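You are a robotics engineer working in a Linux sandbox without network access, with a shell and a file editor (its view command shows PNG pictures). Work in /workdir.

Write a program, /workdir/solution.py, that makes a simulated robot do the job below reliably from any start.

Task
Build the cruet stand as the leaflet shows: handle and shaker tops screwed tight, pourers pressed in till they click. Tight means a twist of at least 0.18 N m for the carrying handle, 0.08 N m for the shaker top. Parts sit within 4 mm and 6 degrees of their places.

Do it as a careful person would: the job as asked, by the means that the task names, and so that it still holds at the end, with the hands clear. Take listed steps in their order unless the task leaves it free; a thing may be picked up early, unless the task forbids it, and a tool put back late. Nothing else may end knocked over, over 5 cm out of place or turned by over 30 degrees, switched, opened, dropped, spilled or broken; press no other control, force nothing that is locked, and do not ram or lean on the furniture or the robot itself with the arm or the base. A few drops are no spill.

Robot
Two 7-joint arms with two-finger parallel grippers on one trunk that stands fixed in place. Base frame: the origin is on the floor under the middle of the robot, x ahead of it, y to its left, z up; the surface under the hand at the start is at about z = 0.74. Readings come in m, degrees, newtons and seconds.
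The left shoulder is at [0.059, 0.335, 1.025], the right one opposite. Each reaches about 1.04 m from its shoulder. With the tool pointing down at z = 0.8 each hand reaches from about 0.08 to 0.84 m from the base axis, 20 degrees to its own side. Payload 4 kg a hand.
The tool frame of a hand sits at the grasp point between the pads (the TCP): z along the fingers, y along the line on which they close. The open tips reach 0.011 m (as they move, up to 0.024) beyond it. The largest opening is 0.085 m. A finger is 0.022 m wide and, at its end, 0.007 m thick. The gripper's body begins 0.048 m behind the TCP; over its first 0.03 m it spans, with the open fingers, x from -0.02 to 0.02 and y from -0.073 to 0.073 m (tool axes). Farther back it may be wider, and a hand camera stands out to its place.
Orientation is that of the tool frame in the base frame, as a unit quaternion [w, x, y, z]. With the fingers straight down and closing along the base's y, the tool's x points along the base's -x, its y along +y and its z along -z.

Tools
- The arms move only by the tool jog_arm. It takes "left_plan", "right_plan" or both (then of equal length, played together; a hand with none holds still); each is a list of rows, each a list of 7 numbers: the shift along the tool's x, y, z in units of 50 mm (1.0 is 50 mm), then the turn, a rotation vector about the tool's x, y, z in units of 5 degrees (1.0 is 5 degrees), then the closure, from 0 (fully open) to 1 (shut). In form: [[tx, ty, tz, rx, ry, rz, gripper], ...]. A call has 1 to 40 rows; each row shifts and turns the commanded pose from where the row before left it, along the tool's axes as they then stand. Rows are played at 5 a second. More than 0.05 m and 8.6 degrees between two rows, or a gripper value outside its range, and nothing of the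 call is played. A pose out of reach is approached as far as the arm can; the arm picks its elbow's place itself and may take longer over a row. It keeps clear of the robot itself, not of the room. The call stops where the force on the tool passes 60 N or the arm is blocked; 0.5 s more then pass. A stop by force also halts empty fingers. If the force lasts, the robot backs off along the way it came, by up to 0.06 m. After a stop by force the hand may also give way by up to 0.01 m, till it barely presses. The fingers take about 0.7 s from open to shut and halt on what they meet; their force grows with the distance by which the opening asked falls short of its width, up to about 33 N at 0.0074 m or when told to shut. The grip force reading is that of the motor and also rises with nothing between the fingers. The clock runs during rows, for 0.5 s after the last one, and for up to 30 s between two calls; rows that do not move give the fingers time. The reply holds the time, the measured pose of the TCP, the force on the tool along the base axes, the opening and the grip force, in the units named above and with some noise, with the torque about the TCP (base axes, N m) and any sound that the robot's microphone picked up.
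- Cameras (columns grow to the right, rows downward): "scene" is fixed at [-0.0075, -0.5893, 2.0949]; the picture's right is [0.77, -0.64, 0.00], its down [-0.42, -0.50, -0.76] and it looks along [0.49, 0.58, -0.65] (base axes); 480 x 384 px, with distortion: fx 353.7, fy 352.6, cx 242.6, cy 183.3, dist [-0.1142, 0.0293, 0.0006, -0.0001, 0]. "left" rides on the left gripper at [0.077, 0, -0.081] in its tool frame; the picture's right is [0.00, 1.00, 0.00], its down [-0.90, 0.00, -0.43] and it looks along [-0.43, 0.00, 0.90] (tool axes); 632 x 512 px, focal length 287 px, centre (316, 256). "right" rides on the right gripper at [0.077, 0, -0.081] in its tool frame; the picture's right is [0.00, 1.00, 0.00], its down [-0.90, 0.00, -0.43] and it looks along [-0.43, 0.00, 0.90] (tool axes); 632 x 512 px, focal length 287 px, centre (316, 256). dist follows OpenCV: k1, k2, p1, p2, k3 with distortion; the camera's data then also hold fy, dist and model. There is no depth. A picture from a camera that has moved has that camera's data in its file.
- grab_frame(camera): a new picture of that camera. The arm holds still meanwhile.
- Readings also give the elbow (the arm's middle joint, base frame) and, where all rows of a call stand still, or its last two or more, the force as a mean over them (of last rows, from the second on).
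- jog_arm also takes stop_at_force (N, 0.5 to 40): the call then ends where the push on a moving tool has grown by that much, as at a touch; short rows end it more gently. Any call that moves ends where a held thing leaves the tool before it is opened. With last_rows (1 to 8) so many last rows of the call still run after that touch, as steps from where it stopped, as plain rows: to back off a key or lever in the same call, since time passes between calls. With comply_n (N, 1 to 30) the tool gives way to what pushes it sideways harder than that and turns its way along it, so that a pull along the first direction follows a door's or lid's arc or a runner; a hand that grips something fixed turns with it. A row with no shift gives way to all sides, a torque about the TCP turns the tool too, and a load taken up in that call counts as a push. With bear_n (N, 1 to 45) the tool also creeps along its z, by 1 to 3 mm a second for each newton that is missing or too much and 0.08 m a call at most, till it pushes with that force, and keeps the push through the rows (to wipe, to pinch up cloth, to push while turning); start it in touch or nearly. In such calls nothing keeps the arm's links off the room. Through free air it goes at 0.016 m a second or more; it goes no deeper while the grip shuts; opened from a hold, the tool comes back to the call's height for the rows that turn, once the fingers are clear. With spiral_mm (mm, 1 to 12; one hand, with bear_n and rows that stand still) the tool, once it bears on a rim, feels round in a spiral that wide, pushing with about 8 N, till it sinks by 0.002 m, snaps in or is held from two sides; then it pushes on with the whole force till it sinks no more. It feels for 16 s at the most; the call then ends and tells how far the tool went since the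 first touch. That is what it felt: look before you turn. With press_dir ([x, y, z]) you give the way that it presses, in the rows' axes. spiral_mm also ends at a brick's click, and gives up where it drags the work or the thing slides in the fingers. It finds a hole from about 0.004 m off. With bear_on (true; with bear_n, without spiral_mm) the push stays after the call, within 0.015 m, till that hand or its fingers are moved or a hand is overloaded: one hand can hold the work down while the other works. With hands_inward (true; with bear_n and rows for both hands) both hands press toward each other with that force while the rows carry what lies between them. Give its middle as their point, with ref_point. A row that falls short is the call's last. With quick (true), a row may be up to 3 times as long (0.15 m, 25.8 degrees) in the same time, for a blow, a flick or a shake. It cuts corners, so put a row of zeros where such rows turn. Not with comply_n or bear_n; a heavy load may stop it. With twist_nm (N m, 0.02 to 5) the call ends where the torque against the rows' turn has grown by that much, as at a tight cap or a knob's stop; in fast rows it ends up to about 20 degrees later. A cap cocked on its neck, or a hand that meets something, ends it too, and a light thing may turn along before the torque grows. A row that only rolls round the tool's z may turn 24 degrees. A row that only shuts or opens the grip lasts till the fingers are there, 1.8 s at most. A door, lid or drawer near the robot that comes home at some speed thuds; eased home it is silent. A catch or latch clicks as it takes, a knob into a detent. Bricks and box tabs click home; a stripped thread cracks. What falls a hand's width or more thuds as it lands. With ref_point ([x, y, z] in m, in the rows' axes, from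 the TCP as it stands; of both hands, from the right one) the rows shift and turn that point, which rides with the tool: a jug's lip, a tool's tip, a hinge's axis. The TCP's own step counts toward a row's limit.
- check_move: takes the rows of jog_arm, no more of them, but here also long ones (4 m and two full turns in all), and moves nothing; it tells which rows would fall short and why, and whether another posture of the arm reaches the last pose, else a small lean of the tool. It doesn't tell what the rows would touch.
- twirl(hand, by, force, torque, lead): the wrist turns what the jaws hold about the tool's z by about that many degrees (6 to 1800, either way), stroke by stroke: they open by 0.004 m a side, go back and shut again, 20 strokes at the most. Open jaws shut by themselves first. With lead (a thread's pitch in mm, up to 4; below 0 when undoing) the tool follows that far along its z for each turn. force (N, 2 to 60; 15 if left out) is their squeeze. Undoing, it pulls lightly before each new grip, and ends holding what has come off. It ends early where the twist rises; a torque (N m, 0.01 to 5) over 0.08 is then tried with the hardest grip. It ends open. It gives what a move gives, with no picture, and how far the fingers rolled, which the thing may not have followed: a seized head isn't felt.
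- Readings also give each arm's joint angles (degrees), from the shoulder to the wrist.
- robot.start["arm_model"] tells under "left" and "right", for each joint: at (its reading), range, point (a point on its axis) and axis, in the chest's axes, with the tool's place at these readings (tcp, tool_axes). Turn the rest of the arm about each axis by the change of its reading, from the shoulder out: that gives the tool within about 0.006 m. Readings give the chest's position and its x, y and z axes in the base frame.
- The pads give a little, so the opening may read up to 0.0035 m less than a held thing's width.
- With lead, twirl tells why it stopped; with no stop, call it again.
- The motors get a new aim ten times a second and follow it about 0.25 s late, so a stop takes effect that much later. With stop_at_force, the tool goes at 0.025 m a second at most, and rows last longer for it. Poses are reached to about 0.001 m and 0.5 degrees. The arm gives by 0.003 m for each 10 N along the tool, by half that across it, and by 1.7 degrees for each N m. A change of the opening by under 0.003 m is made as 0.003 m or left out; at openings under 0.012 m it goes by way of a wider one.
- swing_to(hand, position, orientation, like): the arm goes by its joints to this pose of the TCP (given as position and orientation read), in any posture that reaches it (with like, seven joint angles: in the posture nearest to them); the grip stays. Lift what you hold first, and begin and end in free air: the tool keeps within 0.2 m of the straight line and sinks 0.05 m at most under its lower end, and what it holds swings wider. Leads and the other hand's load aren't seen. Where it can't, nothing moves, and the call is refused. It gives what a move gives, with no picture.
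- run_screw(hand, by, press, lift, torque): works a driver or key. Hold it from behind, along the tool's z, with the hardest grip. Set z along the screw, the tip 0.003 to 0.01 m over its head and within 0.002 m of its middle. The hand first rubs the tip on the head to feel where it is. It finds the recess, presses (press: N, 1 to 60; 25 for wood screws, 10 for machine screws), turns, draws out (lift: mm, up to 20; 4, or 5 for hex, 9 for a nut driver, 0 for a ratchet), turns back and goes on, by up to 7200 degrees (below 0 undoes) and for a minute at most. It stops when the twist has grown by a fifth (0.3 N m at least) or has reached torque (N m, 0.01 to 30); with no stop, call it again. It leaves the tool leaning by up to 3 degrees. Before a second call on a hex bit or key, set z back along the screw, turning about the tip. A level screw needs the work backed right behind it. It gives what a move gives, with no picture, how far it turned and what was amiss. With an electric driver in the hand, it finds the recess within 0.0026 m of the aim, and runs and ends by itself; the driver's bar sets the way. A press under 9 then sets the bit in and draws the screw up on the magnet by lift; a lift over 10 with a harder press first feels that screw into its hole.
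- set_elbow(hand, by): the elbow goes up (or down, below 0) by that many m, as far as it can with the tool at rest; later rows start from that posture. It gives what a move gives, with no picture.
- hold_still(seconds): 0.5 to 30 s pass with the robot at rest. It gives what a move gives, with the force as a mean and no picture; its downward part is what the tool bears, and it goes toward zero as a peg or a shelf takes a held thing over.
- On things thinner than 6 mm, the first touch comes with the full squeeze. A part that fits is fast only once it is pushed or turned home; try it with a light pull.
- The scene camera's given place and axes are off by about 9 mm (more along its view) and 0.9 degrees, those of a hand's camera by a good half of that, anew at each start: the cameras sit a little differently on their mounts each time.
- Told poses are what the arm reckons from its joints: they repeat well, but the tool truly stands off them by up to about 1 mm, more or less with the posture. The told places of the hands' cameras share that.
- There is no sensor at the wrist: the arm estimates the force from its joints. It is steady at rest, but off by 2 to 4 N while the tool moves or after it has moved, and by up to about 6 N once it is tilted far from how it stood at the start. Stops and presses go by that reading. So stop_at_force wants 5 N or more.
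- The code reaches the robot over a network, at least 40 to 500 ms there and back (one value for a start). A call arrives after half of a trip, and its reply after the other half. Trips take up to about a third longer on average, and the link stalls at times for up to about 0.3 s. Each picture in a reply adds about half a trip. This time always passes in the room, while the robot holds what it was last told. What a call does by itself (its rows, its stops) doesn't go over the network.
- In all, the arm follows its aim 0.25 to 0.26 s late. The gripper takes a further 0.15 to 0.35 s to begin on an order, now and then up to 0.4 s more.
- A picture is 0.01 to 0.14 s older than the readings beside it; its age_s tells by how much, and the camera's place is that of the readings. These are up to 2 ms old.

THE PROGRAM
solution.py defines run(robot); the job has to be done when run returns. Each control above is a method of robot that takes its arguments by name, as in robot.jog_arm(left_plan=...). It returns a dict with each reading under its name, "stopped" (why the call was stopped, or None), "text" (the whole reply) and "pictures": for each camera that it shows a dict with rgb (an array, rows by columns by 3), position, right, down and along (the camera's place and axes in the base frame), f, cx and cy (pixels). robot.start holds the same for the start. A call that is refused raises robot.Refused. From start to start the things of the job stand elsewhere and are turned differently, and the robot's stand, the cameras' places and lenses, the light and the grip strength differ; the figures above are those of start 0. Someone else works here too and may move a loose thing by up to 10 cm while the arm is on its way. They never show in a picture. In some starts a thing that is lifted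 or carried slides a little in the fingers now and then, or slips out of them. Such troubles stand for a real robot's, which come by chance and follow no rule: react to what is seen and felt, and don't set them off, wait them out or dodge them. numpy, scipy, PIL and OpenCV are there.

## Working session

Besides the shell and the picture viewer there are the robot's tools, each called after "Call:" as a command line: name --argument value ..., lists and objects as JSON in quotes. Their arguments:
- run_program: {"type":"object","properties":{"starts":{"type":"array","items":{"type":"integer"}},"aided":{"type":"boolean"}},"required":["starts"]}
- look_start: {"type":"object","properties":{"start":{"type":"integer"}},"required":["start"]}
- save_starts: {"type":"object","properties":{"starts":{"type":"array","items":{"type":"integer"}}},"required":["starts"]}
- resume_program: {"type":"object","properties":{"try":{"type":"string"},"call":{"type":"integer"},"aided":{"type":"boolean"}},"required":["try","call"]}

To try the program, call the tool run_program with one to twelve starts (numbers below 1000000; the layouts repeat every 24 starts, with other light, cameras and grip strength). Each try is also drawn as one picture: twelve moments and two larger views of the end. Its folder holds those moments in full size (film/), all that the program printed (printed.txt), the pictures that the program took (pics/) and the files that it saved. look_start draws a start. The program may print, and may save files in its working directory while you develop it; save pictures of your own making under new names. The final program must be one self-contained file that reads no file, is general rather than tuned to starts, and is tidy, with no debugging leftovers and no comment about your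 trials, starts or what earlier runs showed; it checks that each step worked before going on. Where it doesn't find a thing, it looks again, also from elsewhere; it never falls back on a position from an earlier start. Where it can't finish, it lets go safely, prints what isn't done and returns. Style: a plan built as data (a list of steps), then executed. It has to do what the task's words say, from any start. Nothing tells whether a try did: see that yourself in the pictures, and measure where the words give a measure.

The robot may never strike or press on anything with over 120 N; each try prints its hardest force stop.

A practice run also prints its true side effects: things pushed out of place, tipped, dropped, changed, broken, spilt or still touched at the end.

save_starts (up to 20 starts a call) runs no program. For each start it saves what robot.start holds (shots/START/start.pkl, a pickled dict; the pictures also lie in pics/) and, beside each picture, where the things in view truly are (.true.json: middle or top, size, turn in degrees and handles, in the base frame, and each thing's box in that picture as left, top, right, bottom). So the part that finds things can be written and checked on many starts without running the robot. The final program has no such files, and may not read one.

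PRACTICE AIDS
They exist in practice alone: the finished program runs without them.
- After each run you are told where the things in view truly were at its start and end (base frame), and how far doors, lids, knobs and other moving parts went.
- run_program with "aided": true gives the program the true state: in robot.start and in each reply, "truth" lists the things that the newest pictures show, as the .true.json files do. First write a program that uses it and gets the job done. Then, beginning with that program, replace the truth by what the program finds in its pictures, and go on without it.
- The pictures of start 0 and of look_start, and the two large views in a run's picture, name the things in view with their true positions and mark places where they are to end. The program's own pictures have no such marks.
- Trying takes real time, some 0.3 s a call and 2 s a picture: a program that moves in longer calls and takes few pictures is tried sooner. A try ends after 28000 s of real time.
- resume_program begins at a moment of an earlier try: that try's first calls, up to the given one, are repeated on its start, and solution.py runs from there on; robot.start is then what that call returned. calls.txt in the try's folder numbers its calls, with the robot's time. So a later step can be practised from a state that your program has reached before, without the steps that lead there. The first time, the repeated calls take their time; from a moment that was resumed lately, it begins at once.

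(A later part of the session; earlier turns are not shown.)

```bash
cd /workdir && cat src/b_vision.py
```

```text
# ---------------------------------------------------------------- pictures

def camera_pose(picture):
    axes = np.array([picture["right"], picture["down"], picture["along"]]).T
    return Pose(np.array(picture["position"]), Rotation.from_matrix(axes).as_matrix())


def lens(picture):
    return np.array([[picture["f"], 0, picture["cx"] - 0.5], [0, picture["f"], picture["cy"] - 0.5],
                     [0, 0, 1]])


def sample(image, pixels):
    flat = np.nan_to_num(pixels.reshape(len(pixels), -1, 2)).astype(np.float32)
    found = cv2.remap(image, flat, None, cv2.INTER_LINEAR, borderMode=cv2.BORDER_REPLICATE)
    return found.reshape(pixels.shape[:-1] + image.shape[2:])


@dataclass
class Camera:
    """How a hand's camera sits off its told place, and the tint that evens out its colours."""
    mount: Pose = field(default_factory=lambda: Pose(np.zeros(3)))
    tint: tuple = (1, 1, 1)


class View:
    """A picture, less what the boxes round the fingers cover."""

    def __init__(self, picture, camera, boxes):
        self.rgb, self.told, self.lens = picture["rgb"], camera_pose(picture), lens(picture)
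        self.adopt(camera)
        self.free = np.ones(self.rgb.shape[:2], np.uint8)
        for corners in boxes:
            outline = np.clip(self.project(corners)[0], -2e4, 2e4)
            cv2.fillConvexPoly(self.free, cv2.convexHull(np.int32(outline)), 0)
        self.free = cv2.erode(self.free, np.ones((5, 5), np.uint8), borderValue=0)

    def adopt(self, camera):
        pose = self.told @ camera.mount
        self.eye, self.matrix, self.tint = pose.p, self.lens @ pose.R.T, camera.tint

    def project(self, points):
        h = (points - self.eye) @ self.matrix.T
        depth = np.maximum(h[..., 2:], 1e-3)
        return h[..., :2] / depth, depth

    def index(self, pixels):
        """Where the pixels lie in a flattened map; those outside come to lie on its rim."""
        rows, columns = self.free.shape
        u, v = np.clip(pixels[..., 0] + 0.5, 0, columns - 1), np.clip(pixels[..., 1] + 0.5, 0, rows - 1)
        return v.astype(np.int32) * columns + u.astype(np.int32)

    def shows(self, points, things=()):
        seen = self.free.ravel()[self.index(self.project(points)[0])] > 0
        for thing in things:
            seen &= ~thing.hides(points, self.eye)
        return seen

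    @cached_property
    def maps(self):
        """Flattened maps: of the edges' direction, blurred much and little, and of each paint."""
        zoom = np.clip(0.3 / (self.eye[2] - TABLE), 1, 2)
        smooth = cv2.GaussianBlur(self.rgb * np.float32(self.tint), (0, 0), 0.7 * zoom)
        tone = np.log(smooth + 25)
        du, dv = (cv2.Sobel(tone, -1, *order, scale=zoom / 8) for order in ((1, 0), (0, 1)))
        uu, vv, uv = (np.einsum("ijk,ijk->ij", a, b) for a, b in ((du, du), (dv, dv), (du, dv)))
        grain = np.dstack([vv - uu, -2 * uv]) / (uu + vv + 0.07**2)[..., None]
        grains = [np.int8(127 * cv2.GaussianBlur(grain, (0, 0), blur * zoom)).reshape(-1, 2) for blur in (2.5, 0.8)]
        red, green, blue = np.log(smooth + 8).reshape(-1, 3).T
        looks = (red + green + blue) / 3, red - green, blue - green
        paints = [np.exp(-0.5 * sum(((a - m) / s)**2 for a, m, s in zip(looks, paint.mean, paint.spread)))
                  for paint in PAINTS.values()]
        busy = cv2.GaussianBlur(np.sqrt(uu + vv), (0, 0), 2.5 * zoom).ravel()
        paints[PAINTS["chrome"].index] *= busy**2 / (busy**2 + 0.05**2)
        return grains, np.uint8(255 * np.array(paints))

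    def edges(self, points, tangents, reach):
        """For each model edge: how far across it the picture has one (pixels), how strong that is,
        and how many pixels it moves across for a shift of the point."""
        pixels, depth = self.project(points)
        slopes = (self.matrix[:2] - pixels[:, :, None] * self.matrix[2]) / depth[:, :, None]
        along = unit(np.einsum("nij,nj->ni", slopes, tangents))
        across = along[:, ::-1] * [1, -1]
        offsets = np.arange(-reach - 1.5, reach + 1.6, 0.5)
        grid = (pixels[:, None, None] + offsets[:, None, None] * across[:, None, None]
                + np.array([-1.5, 0, 1.5])[:, None] * along[:, None, None])
        tone = np.log(sample(self.rgb.astype(np.float32), grid) + 25)
        middle = tone.mean(2)
        rise = length(middle[:, 3:-1] + middle[:, 4:] - middle[:, 1:-3] - middle[:, :-4]) / 3
        rise -= 0.5 * length(tone[:, 2:-2, 2] - tone[:, 2:-2, 0]) / 3
        offsets = offsets[2:-2]
        left, peak, right = rise[:, :-2], rise[:, 1:-1], rise[:, 2:]
        merit = np.where((peak >= left) & (peak > right), peak / (abs(peak) + 0.08), 0)
        best = np.argmax(merit * np.exp(-0.5 * (offsets[1:-1] / reach)**2), 1)
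        left, peak, right, merit = (a[np.arange(len(best)), best] for a in (left, peak, right, merit))
        shift = offsets[1:-1][best] + 0.25 * (right - left) / np.maximum(2 * peak - left - right, 1e-6) * (merit > 0)
        return shift, np.maximum(merit, 0), np.einsum("ni,nij->nj", across, slopes)


def calibrate(views):
    """Finds the camera's mount from the marks on the table that its pictures share, and its tint
    from the table's wood."""
    table = np.array(list(product(steps(0.22, 0.8, 0.01), steps(-0.6, 0.6, 0.01), [TABLE])))
    sift, marks, colours = cv2.SIFT_create(1200, contrastThreshold=0.01, enable_precise_upscale=True), [], []
    for view in views:
        pixels = view.project(table[view.shows(table)])[0]
        colours.append(sample(view.rgb, pixels[None])[0])
        mask = cv2.fillConvexPoly(0 * view.free, cv2.convexHull(np.int32(pixels)), 1) * view.free
        keys, looks = sift.detectAndCompute(cv2.cvtColor(view.rgb, cv2.COLOR_RGB2GRAY), mask)
        if len(keys) > 1:
            marks.append((view.told, np.array([(*key.pt, 1) for key in keys]) @ np.linalg.inv(view.lens).T, looks))
    pairs = [(a[0], a[1][best.queryIdx], b[0], b[1][best.trainIdx]) for a, b in combinations(marks, 2)
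             for best, second in cv2.BFMatcher().knnMatch(a[2], b[2], 2) if best.distance < 0.75 * second.distance]
    if len(pairs) < 50:
        raise Trouble("a camera shows too little of the table")
    told, rays = stack([pose for pair in pairs for pose in pair[::2]]), np.vstack([pair[1::2] for pair in pairs])

    def mount(x):
        return Pose(x[:3], Rotation.from_rotvec(x[3:]).as_matrix())

    def misses(x):
        cameras = told @ mount(x)
        out = (cameras.R @ rays[..., None])[..., 0]
        hits = cameras.p + out * (TABLE - cameras.p[:, 2:]) / out[:, 2:]
        return (hits[::2] - hits[1::2])[:, :2] / MM

    x = np.zeros(6)
    for limit in (50, 15, 5, 2.5):
        good = length(misses(x)) < limit
        x = least_squares(lambda x: misses(x)[good].ravel(), x, loss="cauchy", f_scale=limit / 5, x_scale=0.01).x
    colours = np.vstack(colours) + 1.0
    warmth = colours[:, 0] / colours[:, 2]
    wood = colours[(warmth >= np.percentile(warmth, 55)) & (warmth <= np.percentile(warmth, 85))]
    return Camera(mount(x), np.array([186, 146, 101]) / np.median(wood, 0))


def visible_outline(thing, view, others):
    points, tangents = thing.shape.outline(thing.pose.inverse() @ view.eye)
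    points, tangents = thing.pose @ points, tangents @ thing.pose.R.T
    near = [other for other in others if other is not thing and length(np.cross(
        other.middle - thing.middle, unit(view.eye - thing.middle))) < other.shape.reach + thing.shape.reach]
    seen = view.shows(points, near)
    return points[seen], tangents[seen]


def refine(thing, views, others, leeway, axes, anchor):
    """Fits the thing's outline to the views. leeway is how far it may lie from the anchor: mm along
    and degrees about the axes. Returns the fitted thing and how much of it is confirmed."""
    stiffness = np.kron(np.eye(2), axes) / np.r_[np.array(leeway[:3]) * MM, np.radians(leeway[3:])]
    stiffness = stiffness @ stiffness.T
    moved = np.r_[thing.middle - anchor.middle, Rotation.from_matrix(thing.pose.R @ anchor.pose.R.T).as_rotvec()]
    thing, confirmed = Thing(thing.kind, thing.pose), 0
    for reach in (5, 3, 2, 2):
        found, middle = [], thing.middle
        for view in views:
            points, tangents = visible_outline(thing, view, others)
            if len(points) > 8:
                shift, merit, slope = view.edges(points, tangents, reach)
                found.append(np.c_[shift, merit, slope, np.cross(points - middle, slope)])
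        if not found:
            return thing, 0
        found = np.vstack(found)
        shift, merit, slope, step = found[:, 0], found[:, 1], found[:, 2:], np.zeros(6)
        for spread in (1, 0.6, 0.4, 0.3):
            weight = merit**2 / (1 + ((shift - slope @ step) / (spread * reach))**2)**2 / 4
            step = np.linalg.solve(slope.T * weight @ slope + stiffness,
                                   slope.T @ (weight * shift) - stiffness @ moved)
        moved += step
        thing.pose = thing.pose.turned(step[3:], middle).shifted(step[:3])
        confirmed = np.mean(merit * np.exp(-0.5 * (shift - slope @ step)**2))
    return thing, confirmed


# ---------------------------------------------------------------- finding things

@dataclass
class Cue:
    """A blob that gives a thing away: its paint, its radius, its station on the thing's axis, its
    height above the floor (all mm), the tilt of that axis, and the mark that such a find needs."""
    paint: str
    radius: float
    station: float
    above: float
    tilt: float = 0
    pass_mark: float = 0.9


CUES = {
    "red board": [Cue("red", 70, 18, 18)],
    "white board": [Cue("white", 90, 10, 10)],
    "leaflet": [Cue("white", 130, 0, 132, 60)],
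    "rail": [Cue("walnut", 60, 8, above, 0, 1.15) for above in (20, 8, 52)],
    "stand": [Cue("walnut", 60, 16, 16)],
    "oil cruet": [Cue("green", 22, 75, 75, 0, 0.8), Cue("green", 22, 35, 25, 90, 0.95)],
    "vinegar cruet": [Cue("brown", 22, 75, 75, 0, 0.8), Cue("brown", 22, 35, 25, 90, 0.95)],
    "pot": [Cue("blue", 14, 42, 42), Cue("blue", 14, 27, 14, 90, 1)],
    "pepper shaker": [Cue("black", 16, 56, 56), Cue("black", 17, 30, 18, 90)],
    "salt shaker": [Cue("black", 9, 66, 66, 0, 0.65), Cue("white", 17, 30, 18, 90, 1.1)],
    "handle": [Cue("walnut", 15, 114, 114), Cue("walnut", 15, 114, 15, 90), Cue("chrome", 12, 9, 13, 90)],
    "top": [Cue("chrome", 14, 15, 15, 0, 0.75), Cue("chrome", 14, 2, 15, 180, 1), Cue("chrome", 14, 8, 15, 90, 1.2)],
    "pourer": [Cue("chrome", 10, 24, 12, 0, 0.8), Cue("chrome", 10, 24, 24, 0, 0.95),
               Cue("black", 6, 6, 10.5, 90), Cue("chrome", 10, 18, 10.5, 90)],
}


@cache
def templates(kind):
    """Samples of the outline, of the faces and from beside them, for each angle of view."""
    shape, table = SHAPES[kind], []
    for slant in steps(0, 180, 6) if isinstance(shape, Lathe) else [0]:
        eye = shape.middle + turn(Y, slant) @ UP * (0.3 if slant else 30)
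        groups = np.hstack(shape.outline(eye)), *shape.faces(eye)
        table.append([rows[np.int32(steps(0, len(rows), len(rows) / count + 1e-9))]
                      for rows, count in zip(groups, (40, 20, 12))])
    return [np.float32(group) for group in zip(*table)]


def sight(kind, points, views, others):
    """For each view, how much it counts for things of this kind at these points."""
    ranges = np.array([length(points - view.eye) for view in views])
    if isinstance(SHAPES[kind], Slab):
        return (ranges < 0.55) / ranges**2
    weights = np.array([view.shows(points, others) for view in views]) * (ranges < 0.65) / ranges**2
    return weights * (weights >= np.sort(weights, 0)[-min(7, len(views))])


def agreement(kind, feet, axes, views, weights, sharp):
    """How well each of many poses agrees with the views: in its edges, in the paint of its faces,
    and in that paint not going on beside it."""
    shape, (outline, faces, beside) = SHAPES[kind], templates(kind)
    groups = np.repeat(np.eye(3, dtype=np.float32), [t.shape[1] for t in (outline, faces, beside)], 0)
    total, counts = np.zeros((len(feet), 3)), np.tile(3 * groups.sum(0), (len(feet), 1))
    for view, weight in zip(views, weights):
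        seen = np.flatnonzero(weight)
        if not len(seen):
            continue
        R, row = axes[seen], np.zeros(len(seen), int)
        if isinstance(shape, Lathe):
            ray = view.eye - feet[seen] - R @ shape.middle
            R, row = frame(R[..., 2], ray), np.minimum(angle(R[..., 2], ray) // 6, 29).astype(int)
        to_image = np.float32(view.matrix @ R).transpose(0, 2, 1)
        points = np.concatenate([outline[..., :3], faces[..., :3], beside[..., :3]], 1)[row] @ to_image
        points += np.float32((feet[seen] - view.eye) @ view.matrix.T)[:, None]
        pixels = points[..., :2] / np.maximum(points[..., 2:], 1e-3)
        index, count, (grains, paints) = view.index(pixels), outline.shape[1], view.maps
        tangents = outline[row, :, 3:] @ to_image
        u, v = np.moveaxis(tangents[..., :2] - pixels[:, :count] * tangents[..., 2:], -1, 0)
        grain = grains[sharp][index[:, :count]]
        edges = (grain[..., 0] * (u * u - v * v) + grain[..., 1] * (2 * u * v)) / (u * u + v * v + 1e-9)
        colours = paints[np.int32(np.c_[faces[..., 3], beside[..., 3]])[row], index[:, count:]]
        free = view.free.ravel()[index] * np.float32(weight[seen, None])
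        total[seen] += (np.c_[edges / 127, colours / np.float32(255)] * free) @ groups
        counts[seen] += free @ groups
    return total / counts


def floor_under(points, things):
    height = np.full(points.shape[:-1], TABLE)
    for thing in things:
        if thing.kind in ("red board", "white board", "stand", "rail"):
            local = (points[..., :2] - thing.pose.p[:2]) @ thing.pose.R[:2, :2]
            above = (abs(local) < thing.shape.half + 3 * MM).all(-1)
            height = np.where(above, np.maximum(height, thing.middle[2]), height)
    return height


def blobs(cue, area, views, others, peaks, cells):
    """Places in the area (low and high corner) that look like the cue: so many that stand out most
    from what is round them, and so many of the most alike."""
    cell = np.clip(cue.radius / 3, 3, 20) * MM
    grid = np.stack(np.meshgrid(*[steps(low, high, cell) for low, high in zip(*area)]), -1)
    grid = np.dstack([grid, floor_under(grid, others) + cue.above * MM])
    total, weights = np.zeros(grid.shape[:2]), np.full(grid.shape[:2], 4.0)
    for view in views:
        pixels, depth = view.project(grid)
        index = view.index(pixels)
        weight = view.free.ravel()[index] / depth[..., 0]**2
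        total += weight * view.maps[1][PAINTS[cue.paint].index][index]
        weights += weight
    near, wide = (cv2.GaussianBlur(total / weights, (0, 0), k * cue.radius * MM / cell) for k in (0.5, 1.4))
    contrast, found = near - wide, []
    for merit, count in ((contrast * (contrast == cv2.dilate(contrast, np.ones((3, 3)))), peaks),
                         (near - 0.3 * wide, cells)):
        spots = grid.reshape(-1, 3)[np.argsort(-merit.ravel())[:4 * count]]
        for thing in others:
            spots = spots[thing.distance(spots) > 0.3 * min(cue.radius, 15) * MM]
        found.append(spots[:count])
    return np.vstack(found)


def leeway_of(thing):
    if thing.kind == "leaflet":
        return 20, 20, 0.5, 0.2, 0.2, 5
    return (8, 8, 0.4, 0.05, 0.05, 5) if abs(thing.pose.z[2]) > 0.999 else (8, 8, 4, 5, 5, 8)


def climb(kind, cue, spots, axes, weights, views, others):
    """Shifts and turns poses stepwise about the cue's spot to where they agree best with the views,
    dropping the poorer ones on the way. Returns the best few that differ."""
    flat, lying = isinstance(SHAPES[kind], Slab), cue.tilt == 90
    moves, stride = np.eye(5)[[0, 1] + [2, 3] * lying + [4] * (flat or lying)], (16 if flat else 5) * MM
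    for share in (0, 1, 1, 0.6, 0.6, 0.4, 0.4, 0.25) + flat * (0.12, 0.12):
        tried = np.vstack([np.zeros(5), moves, -moves])[:None if share else 1] * share
        spots = (spots[:, None] + stride * tried[:, :3] @ frame(UP, axes[..., 0]).transpose(0, 2, 1)).reshape(-1, 3)
        axes = (turn(UP, 8 * tried[:, 4]) @ axes[:, None] @ turn(X, 8 * tried[:, 3])).reshape(-1, 3, 3)
        if not lying:
            spots[:, 2] = floor_under(spots, others) + cue.above * MM
        feet, sharp = spots - axes[..., 2] * cue.station * MM, int(0 < stride * share < 2.5 * MM)
        marks = agreement(kind, feet, axes, views, np.repeat(weights, len(tried), 1), sharp)
        merit = (marks @ [2 - 0.8 * sharp, 0.5, -0.3]).reshape(-1, len(tried))
        chosen = (np.arange(len(merit)) * len(tried) + merit.argmax(1))[np.argsort(-merit.max(1))]
        bins = np.round(np.c_[spots[chosen, :2] / stride, 4 * axes[chosen, :2, 0]])
        unlike = np.sort(np.unique(bins, axis=0, return_index=True)[1])
        chosen = chosen[unlike[:max(20, int(0.75 * len(merit))) if share else 150]]
        spots, feet, axes, weights = spots[chosen], feet[chosen], axes[chosen], weights[:, chosen // len(tried)]
    found, merit = [], merit.ravel()[chosen]
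    for i in np.flatnonzero(merit >= merit[0] - 0.3):
        if all(length(feet[i] - thing.pose.p) > 6 * MM for thing in found):
            found.append(Thing(kind, Pose(feet[i], axes[i])))
    return found


def shake_up(thing, views, others):
    """Tries a lying thing end for end, and slid along and tipped."""
    cue = Cue("", 0, thing.shape.height / 2 / MM, 0, 90)
    level = frame(thing.pose.z, np.cross(UP, thing.pose.z))
    variants = [(thing.middle + slide * thing.pose.z + lift * UP, level @ turn(X, tip) @ turn(Y, flip))
                for slide in steps(-15 * MM, 15 * MM, 6 * MM) for lift in (0, 6 * MM)
                for tip in (-14, 0, 14) for flip in (0, 180)]
    spots, axes = map(np.array, zip(*variants))
    weights = np.repeat(sight(thing.kind, thing.middle[None], views, others), len(spots), 1)
    return climb(thing.kind, cue, spots, axes, weights, views, others)[:2]


def candidates(kind, cue, area, views, others):
    flat, lying = isinstance(SHAPES[kind], Slab), cue.tilt == 90
    yaws = steps(*{"leaflet": (-120, -60), "red board": (-90, 90)}.get(kind, (0, 360)), 12 if flat or lying else 360)
    seeds = blobs(cue, area, views, others, 0 if flat else 50, 0 if lying else 4000 // len(yaws))
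    if not len(seeds):
        return []
    axes = np.tile(turn(UP, yaws) @ turn(X, cue.tilt), (len(seeds), 1, 1))
    weights = np.repeat(sight(kind, seeds, views, others), len(yaws), 1)
    found = climb(kind, cue, np.repeat(seeds, len(yaws), 0), axes, weights, views, others)
    if lying:
        apart = [a for i, a in enumerate(found) if all(length(a.middle - b.middle) > 0.03 for b in found[:i])]
        found = [variant for thing in apart[:3] for variant in shake_up(thing, views, others)]
    return found[:6]


def mark_of(thing, views, others, confirmed):
    """How well the views bear the thing out; a true find makes about 1.2."""
    weights = sight(thing.kind, thing.middle[None], views, others)
    edges, paint, beside = agreement(thing.kind, thing.pose.p[None], thing.pose.R[None], views, weights, 1)[0]
    return confirmed + 1.2 * edges + 0.5 * paint - 0.3 * beside - 2 * max(0, 0.3 - paint)


def judge(thing, views, others, leeway=None, axes=np.eye(3), anchor=None):
    """Fits the thing to the views that show it best; returns its mark and the fitted thing."""
    others = [other for other in others if other is not thing]
    views = [v for v, weight in zip(views, sight(thing.kind, thing.middle[None], views, others)) if weight]
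    if not views:
        return 0, thing
    thing, confirmed = refine(thing, views, others, leeway or leeway_of(thing), axes, anchor or thing)
    return mark_of(thing, views, others, confirmed), thing


def jiggle(thing, views, leeway, axes=np.eye(3)):
    """The thing where it agrees best with the views, among poses scattered within the leeway."""
    spread, best = np.r_[np.array(leeway[:3]) * MM, np.radians(leeway[3:])], np.zeros((1, 6))
    weights = np.full((len(views), len(SCATTER) + 1), 20.0)
    for share in (1, 0.5, 0.25, 0.12):
        moves = np.vstack([best[0], np.resize(best, SCATTER.shape) + share * spread * SCATTER])
        R = Rotation.from_rotvec(moves[:, 3:] @ axes.T).as_matrix() @ thing.pose.R
        feet = thing.middle + moves[:, :3] @ axes.T - R @ thing.shape.middle
        merit = agreement(thing.kind, feet, R, views, weights, int(share < 0.3)) @ [1.6, 0.5, -0.3]
        order = np.argsort(0.05 * length(moves / spread) - merit)
        best = moves[order[:10]]
    return Thing(thing.kind, Pose(feet[order[0]], R[order[0]]))


def find(kind, area, views, others, lenience=0):
    """The best find of this kind in the area, or None."""
    finds = []
    for cue in CUES[kind]:
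        for candidate in candidates(kind, cue, area, views, others):
            mark, thing = judge(candidate, views, others)
            if all(other.distance(thing.middle) > 0 or isinstance(other.shape, Slab) for other in others):
                finds.append((mark - cue.pass_mark, thing))
    margin, thing = max(finds, key=lambda found: found[0], default=(-1, None))
    return thing if margin > -lenience else None
```

```bash
cd /workdir && cat src/c_arms.py src/d_plan.py
```

```text
# ---------------------------------------------------------------- arms

DOWN = np.diag([-1.0, 1, -1])
WIDEST = 0.085
CAMERA, GAZE = np.array([0.077, 0, -0.082]), np.array([-0.43, 0, 0.903])
UPPER_ARM, FOREARM, WRIST = 0.421, 0.314, 0.309
JOINT_RANGES = np.array([(-85, 85), (-30, 110), (-90, 90), (18, 138), (-150, 150), (15, 112), (-168, 168)])


def pointing(yaw, lean=0):
    """The tool's axes: straight down, then leaned so that its camera's side sinks, then turned."""
    return turn(UP, yaw) @ turn(Y, -lean) @ DOWN


def fingertip(width):
    """How far the fingers reach beyond the TCP."""
    return np.sqrt(0.0575**2 - (width / 2 - 0.0057)**2) - 0.033


def hand_boxes(width):
    """Boxes (low and high corner, tool frame) round the fingers, the palm, and the rest."""
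    inner, tip = width / 2 / MM, fingertip(width) / MM
    finger = np.array([[(-11, inner, tip - 38), (11, inner + 7, tip)],
                       [(-11, inner + 6, tip - 38), (11, inner + 14, tip - 5)],
                       [(-20, inner, tip - 68), (20, inner + 32, tip - 40)]])
    body = [[(-21, -76, -100), (21, 76, -48)], [(-40, -44, -140), (40, 44, -80)],
            [(38, -19, -122), (100, 19, -82)], [(-58, -22, -124), (-30, 22, -84)],
            [(-48, -48, -175), (83, 48, -132)], [(-48, -48, -355), (48, 48, -175)]]
    return np.vstack([finger, np.sort(finger * [1, -1, 1], 1), body]) * MM


def corners(box):
    return np.array(list(product(*box.T)))


@cache
def hand_balls(millimetres):
    """Balls (centre and radius, tool frame) that fill the hand at this opening."""
    balls = []
    for box in hand_boxes(millimetres * MM):
        radius = (box[1] - box[0]).min() / 2
        counts = 1 + np.ceil((box[1] - box[0] - 2 * radius) / (1.2 * radius) - 1e-6).astype(int)
        rows = [np.linspace(low + radius, high - radius, count) for low, high, count in zip(*box, counts)]
        rim = [corner + (other - corner) * t for corner, other in combinations(corners(box), 2) for t in (0, 0.5, 1)
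               if np.count_nonzero(other - corner) == 1 and min(corner[2], other[2]) > -0.18]
        balls += [(*centre, radius) for centre in product(*rows)] + [(*point, 0) for point in rim]
    return np.unique(np.round(balls, 5), axis=0)


def plain(values):
    return np.asarray(values, float).tolist()


class Arm:
    """One arm, with its latest readings and what it holds."""

    def __init__(self, robot, side):
        self.robot, self.side, self.sign = robot, side, 1 if side == "left" else -1
        self.shoulder = np.add(robot.start["chest position"], robot.start["arm_model"][side]["point"][1])
        self.rest = Pose(np.array([0.35, 0.45 * self.sign, 1.05]), pointing(30 + 90 * self.sign))
        self.camera, self.closure = Camera(), 0.0
        self.held, self.grip, self.in_hand = None, None, None
        self.note(robot.start)

    def note(self, reply):
        w, x, y, z = reply[self.side + "_orientation"]
        self.pose = Pose(np.array(reply[self.side + "_position"]), Rotation.from_quat([x, y, z, w]).as_matrix())
        self.width, self.reply = reply[self.side + "_grip_width"], reply
        if self.held:
            self.held.pose = self.pose @ self.in_hand
        return reply["stopped"]

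    def joints(self, tools):
        """The joint angles for these poses of the tool, with the elbow up."""
        reach = tools.p - WRIST * tools.z - self.shoulder
        across, span = unit(np.cross(UP, reach)), length(reach)
        elbow, rise = np.degrees(np.arccos(np.clip([
            (span**2 - UPPER_ARM**2 - FOREARM**2) / (2 * UPPER_ARM * FOREARM),
            (span**2 + UPPER_ARM**2 - FOREARM**2) / (2 * UPPER_ARM * span)], -1, 1)))
        shoulder = angle(UP, reach) - rise
        forearm = turn(across, shoulder + elbow) @ UP
        hinge = unit(np.cross(forearm, tools.z))
        return np.stack([self.sign * twist(across, Y, UP), shoulder, 0 * span, elbow,
                         self.sign * twist(across, hinge, forearm), angle(forearm, tools.z),
                         self.sign * twist(hinge, -tools.R[..., 1], tools.z)], -1)

    def slack(self, tools):
        """How many degrees the joints have left in these poses; below zero they are out of reach."""
        joints = self.joints(tools)
        slack = np.minimum(joints - JOINT_RANGES[:, 0], JOINT_RANGES[:, 1] - joints).min(-1)
        return np.minimum(slack, ((tools.p - WRIST * tools.z)[..., 0] - 0.25) / (3 * MM))

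    def balls(self):
        """Balls that fill the hand and cover what it holds."""
        balls = hand_balls(round(self.width / MM))
        if not self.held:
            return balls
        points = self.held.shape.around
        points = self.in_hand @ points[::1 + len(points) // 150]
        return np.vstack([balls, np.c_[points, np.zeros(len(points))]])

    def jog(self, rows, **options):
        return self.note(self.robot.jog_arm(**{self.side + "_plan": plain(rows)}, **options))

    def move(self, goal, stride=0.04, sweep=8, extra_turns=0, **options):
        """Goes straight to the goal; returns why it stopped early, or None."""
        poses = line(self.pose, goal, stride, sweep, extra_turns)
        for first in range(0, len(poses.p), 40):
            rows, here = [], self.pose
            for pose in poses[first:first + 40]:
                step, here = here.inverse() @ pose, pose
                rows.append([*step.p / 0.05, *Rotation.from_matrix(step.R).as_rotvec(degrees=True) / 5, self.closure])
            if stopped := self.jog(rows, **options):
                return stopped
        return None

    def settle(self, goal):
        """Takes out what is left between the tool and a goal close by."""
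        for _ in range(2):
            distance, degrees = self.pose.gap(goal)
            if distance > 0.3 * MM or degrees > 0.25:
                self.move(goal, 0.01)

    def feel(self, goal, stride, force):
        """Goes towards the goal till it touches something; returns how far it stays off."""
        left = length(goal.p - self.pose.p)
        while self.move(goal, stride, 2, stop_at_force=force):
            before, left = left, length(goal.p - self.pose.p)
            if before - left < 1.5 * MM:
                break
        return length(goal.p - self.pose.p)

    def swing(self, goal):
        x, y, z, w = Rotation.from_matrix(goal.R).as_quat()
        return self.note(self.robot.swing_to(hand=self.side, position=plain(goal.p), orientation=plain([w, x, y, z]),
                                             like=plain(self.joints(goal))))

    def raise_elbow(self):
        self.note(self.robot.set_elbow(hand=self.side, by=0.3))

    def stay(self, rows=1, **options):
        return self.jog([[0] * 6 + [self.closure]] * rows, **options)

    def open(self, width):
        self.held, self.closure = None, max(0.0, 1 - width / WIDEST)
        self.stay()

    def shut(self):
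        self.closure = 1.0
        self.stay()

    def hold(self, thing, grip):
        self.held, self.grip, self.in_hand = thing, grip, grip.hold.inverse()
        thing.pose = self.pose @ self.in_hand

    def look(self):
        picture = self.robot.grab_frame(camera=self.side)["pictures"][self.side]
        return View(picture, self.camera, [self.pose @ corners(box) for box in hand_boxes(self.width)[:7]])


# ---------------------------------------------------------------- free room

FAR = 0.03


class Room:
    """The things on the table. To either side of them anything may stand, up to 0.15 m high; the
    table between them and the robot is free."""

    def __init__(self):
        self.things, self.sides = [], (-1.0, 1.0)

    def without(self, *things):
        return [thing for thing in self.things if thing not in things]

    def gaps(self, poses, balls, ignored):
        """For each pose, the gaps (FAR at most) from balls in its frame to the table and to each thing."""
        centres = poses @ balls[:, :3]
        radii = np.broadcast_to(balls[:, 3], centres.shape[:2])
        x, y, height = np.moveaxis(centres - TABLE * UP, -1, 0)
        within = np.minimum(y - self.sides[0], self.sides[1] - y) + np.maximum(0.58 - x, 0)
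        gaps = [(np.minimum(height, np.maximum(within, height - 0.15)) - radii).min(1)]
        for thing in self.without(ignored):
            offsets, gap = centres - thing.middle, np.full(radii.shape, FAR)
            near = np.einsum("ijk,ijk->ij", offsets, offsets) < (thing.shape.reach + FAR + radii)**2
            gap[near] = thing.distance(centres[near]) - radii[near]
            gaps.append(gap.min(1))
        return np.minimum(gaps, FAR).T

    def crowding(self, poses, balls, ignored, roomy=0.01):
        """A cost for each pose, which grows as gaps shrink and is infinite where one closes."""
        gaps = self.gaps(poses, balls, ignored)
        return np.where(gaps.min(1) < 0.8 * MM, np.inf, (np.maximum(1 - gaps / roomy, 0)**2).sum(1))

    def route(self, arm, start, goal, balls, ignored, lowest=TABLE):
        """A clear way up, across and down, as legs of (end pose, extra turns of the wrist), or None."""
        ends = stack([start, goal])
        tight = np.minimum(self.gaps(ends, balls, ignored).min(1), 0.012) - 3 * MM
        least = min(arm.slack(ends).min(), 0) - 3

        def clear(first, last, margin, turns=0):
            path = stack([first, line(first, last, 0.015, 5, turns)])
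            return (arm.slack(path).min() > least and abs(np.diff(arm.joints(path), axis=0)).max() < 30
                    and self.gaps(path, balls, ignored).min() > margin)

        def above(end, margin, height, pull):
            for lower, upright in product((0, 0.06, 0.12), (0, 1)):
                shift = max(height - lower - end.p[2], 0) * UP + pull * unit((arm.shoulder - end.p) * [1, 1, 0])
                pose = end.turned(upright * np.cross(end.z, -UP), end.p).shifted(shift)
                if clear(end, pose, margin):
                    return pose
            return None

        distance, degrees = start.gap(goal)
        if distance < 0.08 and degrees < 30 and clear(start, goal, tight.min()):
            return [(goal, 0)]
        for rise, pull in product((0, 0.02, 0.04, 0.07, 0.1, 0.14, 0.2), (0, 0.05, 0.12)):
            first, last = (above(ends[i], tight[i], max(*ends.p[:, 2], lowest) + rise, pull) for i in (0, 1))
            for turns in (0, -1, 1) if first and last else ():
                if clear(first, last, 0.018, turns):
                    return [(first, 0), (last, turns), (goal, 0)]
        return None


# ---------------------------------------------------------------- grips

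LEANS = (0, 10, 20, 30, 45, 60, 75, 90, 105, 120, 135, 150)
SPINS = np.arange(0, 360, 15.0)
BACK, LIFT, HOVER, ROLL = 0.06, 0.025, 0.035, 0.03

# Where the pads bear: station on the axis, width there, how far the tips reach past it (mm);
# the least and the most that the fingers lean from the axis; and a cost.
CRUET_GRIPS = [(101, 21.4, 9, 0, 45, 0), (45, 46, 12, 45, 135, 0), (13, 46, 10, 90, 135, 0.3)]
SHAKER_GRIPS = [(48, 33, 7, 0, 30, 0), (36, 33, 8, 45, 120, 0)]
GRIPS = {
    "stand": [(35, 25, 10, 0, 30, 0)],
    "rail": [(4, 48, 2.5, 0, 0, 0), (5, 48, 2, 10, 10, 2)],
    "oil cruet": CRUET_GRIPS,
    "vinegar cruet": CRUET_GRIPS,
    "salt shaker": SHAKER_GRIPS,
    "pepper shaker": SHAKER_GRIPS,
    "pot": [(47, 28, 6, 0, 30, 0), (36, 28, 6, 45, 120, 0)],
    "handle": [(114, 30, 11, 0, 30, 0), (60, 10, 5, 45, 120, 0), (42, 10, 5, 45, 120, 0.2),
               (78, 10, 5, 45, 120, 0.2), (114, 30, 6, 45, 120, 0.5), (11, 25, 5, 75, 105, 0.8)],
    "pourer": [(18, 21, 4, 0, 10, 0), (20, 21, 2.5, 20, 30, 0.3), (19, 21, 4, 60, 120, 0)],
    "top": [(8, 30, 5, 0, 0, 0), (10, 30, 4, 10, 20, 0.4), (12, 30, 4, 45, 120, 1), (5, 30, 4, 150, 180, 1)],
}


@dataclass(eq=False)
class Grip:
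    """The tool's pose in a thing's frame, and what goes with it."""
    hold: Pose
    width: float
    opening: float
    lean: float
    cost: float

    @cached_property
    def balls(self):
        fingers = hand_balls(round(self.width / MM))
        return np.vstack([hand_balls(round(self.opening / MM)), fingers[fingers[:, 2] > 0.005]])


@cache
def grips(kind):
    shape, ways = SHAPES[kind], []
    flat = isinstance(shape, Slab)
    yaws = {"stand": SPINS, "rail": (90, 270)}.get(kind, [0])
    for station, width, depth, least, most, cost in GRIPS[kind]:
        leans = {side * lean for lean in LEANS for side in (-1, 1) if least <= lean <= most}
        ways += [((0, 26 * flat, station), pointing(yaw, lean), width, depth, abs(lean), cost)
                 for lean in sorted(leans) for yaw in yaws]
    found = []
    for point, R, width, depth, lean, cost in ways:
        hold = Pose(np.array(point) * MM - R[:, 2] * (fingertip(width * MM) - depth * MM), R)
        for play, risk in ((20, 0),) if kind == "rail" else ((10, 0), (5, 0.8)):
            grip = Grip(hold, width * MM, (width + play) * MM, lean, cost + risk)
            balls = hand_balls(round(grip.opening / MM))
            if (shape.distance(hold @ balls[:, :3]) - balls[:, 3]).min() > 1.5 * MM:
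                found.append(grip)
    return found


def spins_of(kind, poses):
    """A turned part may be taken and set down at any angle about its axis."""
    return stack([pose.spun(SPINS if isinstance(SHAPES[kind], Lathe) else SPINS[:1]) for pose in poses])


@dataclass
class Goal:
    """Poses that a thing may be brought to, with a cost for each. It meets their rim when it is
    entry above them, and the grip may lean so far from its axis."""
    poses: list
    costs: list
    entry: float = 0
    lean: float = 180
    seat: str = None


@dataclass
class Transfer:
    cost: float
    arm: Arm
    grip: Grip
    start: Pose
    end: Pose
    goal: Goal


def rate(room, arm, thing, grip, poses, rise):
    """What it costs to have this grip on the thing at each of these poses, to come to it along
    the fingers, and to raise it."""
    tools = poses @ grip.hold
    costs, lean = np.full(len(tools.p), np.inf), angle(tools.z, -UP)
    roll = abs(90 - angle(tools.R[..., 1], UP))
    able = np.flatnonzero((lean < 92) & (roll < 35))
    if not len(able):
        return costs
    stages = [tools[able].shifted(by) for by in (0, -BACK * tools.z[able], rise * UP)]
    slack = np.min([arm.slack(stage) for stage in stages], 0)
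    able, slack = able[slack > 0], slack[slack > 0]
    if not len(able):
        return costs
    tools, poses = tools[able], poses[able]
    lever = np.sum(np.cross((poses @ thing.shape.middle[None])[:, 0] - tools.p, UP) * tools.R[..., 1], 1)
    costs[able] = (0.5 * (lean[able] / 60)**2 + 0.5 * (roll[able] / 20)**2 + 0.5 * np.exp(-slack / 12)
                   + grip.lean / 60 * (grip.lean < 40) + 0.4 * (arm.sign * tools.p[:, 1] < -0.12)
                   + (lever / (0.02 if thing.kind == "stand" else 0.05))**2
                   + room.crowding(tools, grip.balls, thing))
    able, tools = able[np.isfinite(costs[able])], tools[np.isfinite(costs[able])]
    if len(able):
        costs[able] += 0.3 * (room.crowding(tools.shifted(-0.6 * BACK * tools.z), grip.balls, thing)
                              + room.crowding(tools.shifted(LIFT * UP), grip.balls, thing))
    return costs


def plan_transfer(room, arms, thing, goals):
    """The cheapest way to bring the thing to one of the goals with one grip, or None."""
    starts, picks = spins_of(thing.kind, [thing.pose]), []
    for arm, grip in product(arms, grips(thing.kind)):
        costs = rate(room, arm, thing, grip, starts, LIFT) + grip.cost + length(thing.middle - arm.shoulder)
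        if np.isfinite(costs.min()):
            picks.append((costs.min(), arm, grip, starts[costs.argmin()]))
    return plan_put(room, thing, picks, goals)


def plan_put(room, thing, picks, goals):
    """The cheapest way to a goal from one of the picks: (cost, arm, grip, the thing's pose)."""
    found = []
    for goal in goals:
        ends = spins_of(thing.kind, goal.poses)
        extras = np.repeat(goal.costs, len(ends.p) // len(goal.poses))
        for cost, arm, grip, start in sorted(picks, key=lambda pick: pick[0]):
            if grip.lean > goal.lean or cost + extras.min() > min([way.cost for way in found], default=np.inf):
                continue
            costs = cost + extras + rate(room, arm, thing, grip, ends, goal.entry + HOVER)
            costs += angle(ends.R @ grip.hold.R[:, 0], start.R @ grip.hold.R[:, 0]) / 900
            points = grip.hold.inverse() @ thing.shape.around[::20]
            balls = np.vstack([grip.balls, np.c_[points, np.zeros(len(points))]])
            for i in np.argsort(costs)[:3]:
                if costs[i] < min([way.cost for way in found], default=np.inf) and room.route(
                        arm, (start @ grip.hold).shifted(LIFT * UP),
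                        (ends[i] @ grip.hold).shifted((goal.entry + HOVER) * UP), balls, thing):
                    found.append(Transfer(costs[i], arm, grip, start, ends[i], goal))
    return min(found, key=lambda way: way.cost, default=None)


def plan_roll(room, arms, thing):
    """A way to roll a lying thing clear of what hems it in, under the shut fingertips, or None."""
    shape, ways = thing.shape, []
    start = Pose(thing.pose.p, frame(thing.pose.z, UP))
    top = np.array([shape.r.max(), 0, shape.z[shape.r == shape.r.max()].mean()])
    points = np.c_[shape.around[::5], np.zeros(len(shape.around[::5]))]
    for arm, side, facing, lean in product(arms, (-1, 1), (-1, 1), (-30, -15, 0, 15, 30)):
        R, along = frame(turn(Y, lean) @ -X, facing * Y), side * start.R[:, 1]
        face = top - side * 8 * MM * Y + 7 * MM * abs(R[0, 1]) * X
        grip = Grip(Pose(face - R[:, 2] * fingertip(0), R), 0, 0, 90, 0)
        gain = -np.diff(room.gaps(start.shifted(np.outer([0, ROLL / 2], along)), points, thing).sum(1))[0] / 0.003
        cost = gain + rate(room, arm, thing, grip, start.shifted(np.outer([0, ROLL], along)), LIFT).sum()
        if gain < 0 and cost < np.inf:
            ways.append(Transfer(cost, arm, grip, start, start.shifted(ROLL / 2 * along), None))
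    return min(ways, key=lambda way: way.cost, default=None)


def free_spots(room, thing, poses, costs, **details):
    """A goal from those of the poses that have room round them."""
    points = thing.shape.around[::7]
    gaps = room.gaps(stack(poses), np.c_[points, np.zeros(len(points))], thing)[:, 1:].min(1)
    costs = np.where(gaps > 0.012, costs + 2 * (1 - gaps / FAR), np.inf)
    return Goal([pose for pose, cost in zip(poses, costs) if cost < np.inf], costs[costs < np.inf], **details)


def table_goals(room, arms, thing):
    """Places on the free table in front of the robot: to stand the thing up, or to lay it so
    that the next grip can."""
    if thing.kind == "stand":
        spots = np.array(list(product((0.42, 0.38, 0.34), (0, -0.05, 0.05), [TABLE])))
        goals = [free_spots(room, thing, [Pose(p, turn(UP, 180)) for p in spots], 8 * length(spots - spots[0]))]
    elif thing.kind == "rail":
        spots = np.array(list(product((0.4, 0.34), (-0.3, -0.22, 0.22, 0.3), [TABLE])))
        goals = [free_spots(room, thing, [Pose(p, turn(UP, 180)) for p in spots], np.full(len(spots), 20))]
    else:
        spots = np.array(list(product((0.42, 0.35), (-0.32, -0.24, 0.24, 0.32), [TABLE])))
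        costs = 3 + length(abs(spots) - [0.42, 0.24, TABLE]) + 2 * (length(spots - thing.middle) < 0.07)
        lying = [Pose(p + thing.shape.r.max() * UP + np.sign(p[1]) * Y * thing.shape.height / 2,
                      frame(-np.sign(p[1]) * Y, UP)) for p in spots]
        grip = next(grip for grip in grips(thing.kind) if grip.lean == 60)
        later = [min(rate(room, arm, thing, grip, pose.spun(SPINS[::12]), LIFT).min() for arm in arms) for pose in lying]
        goals = [free_spots(room, thing, [Pose(p) for p in spots], costs, lean=65),
                 free_spots(room, thing, lying, costs + 2 + later)]
    return [goal for goal in goals if goal.poses]
```

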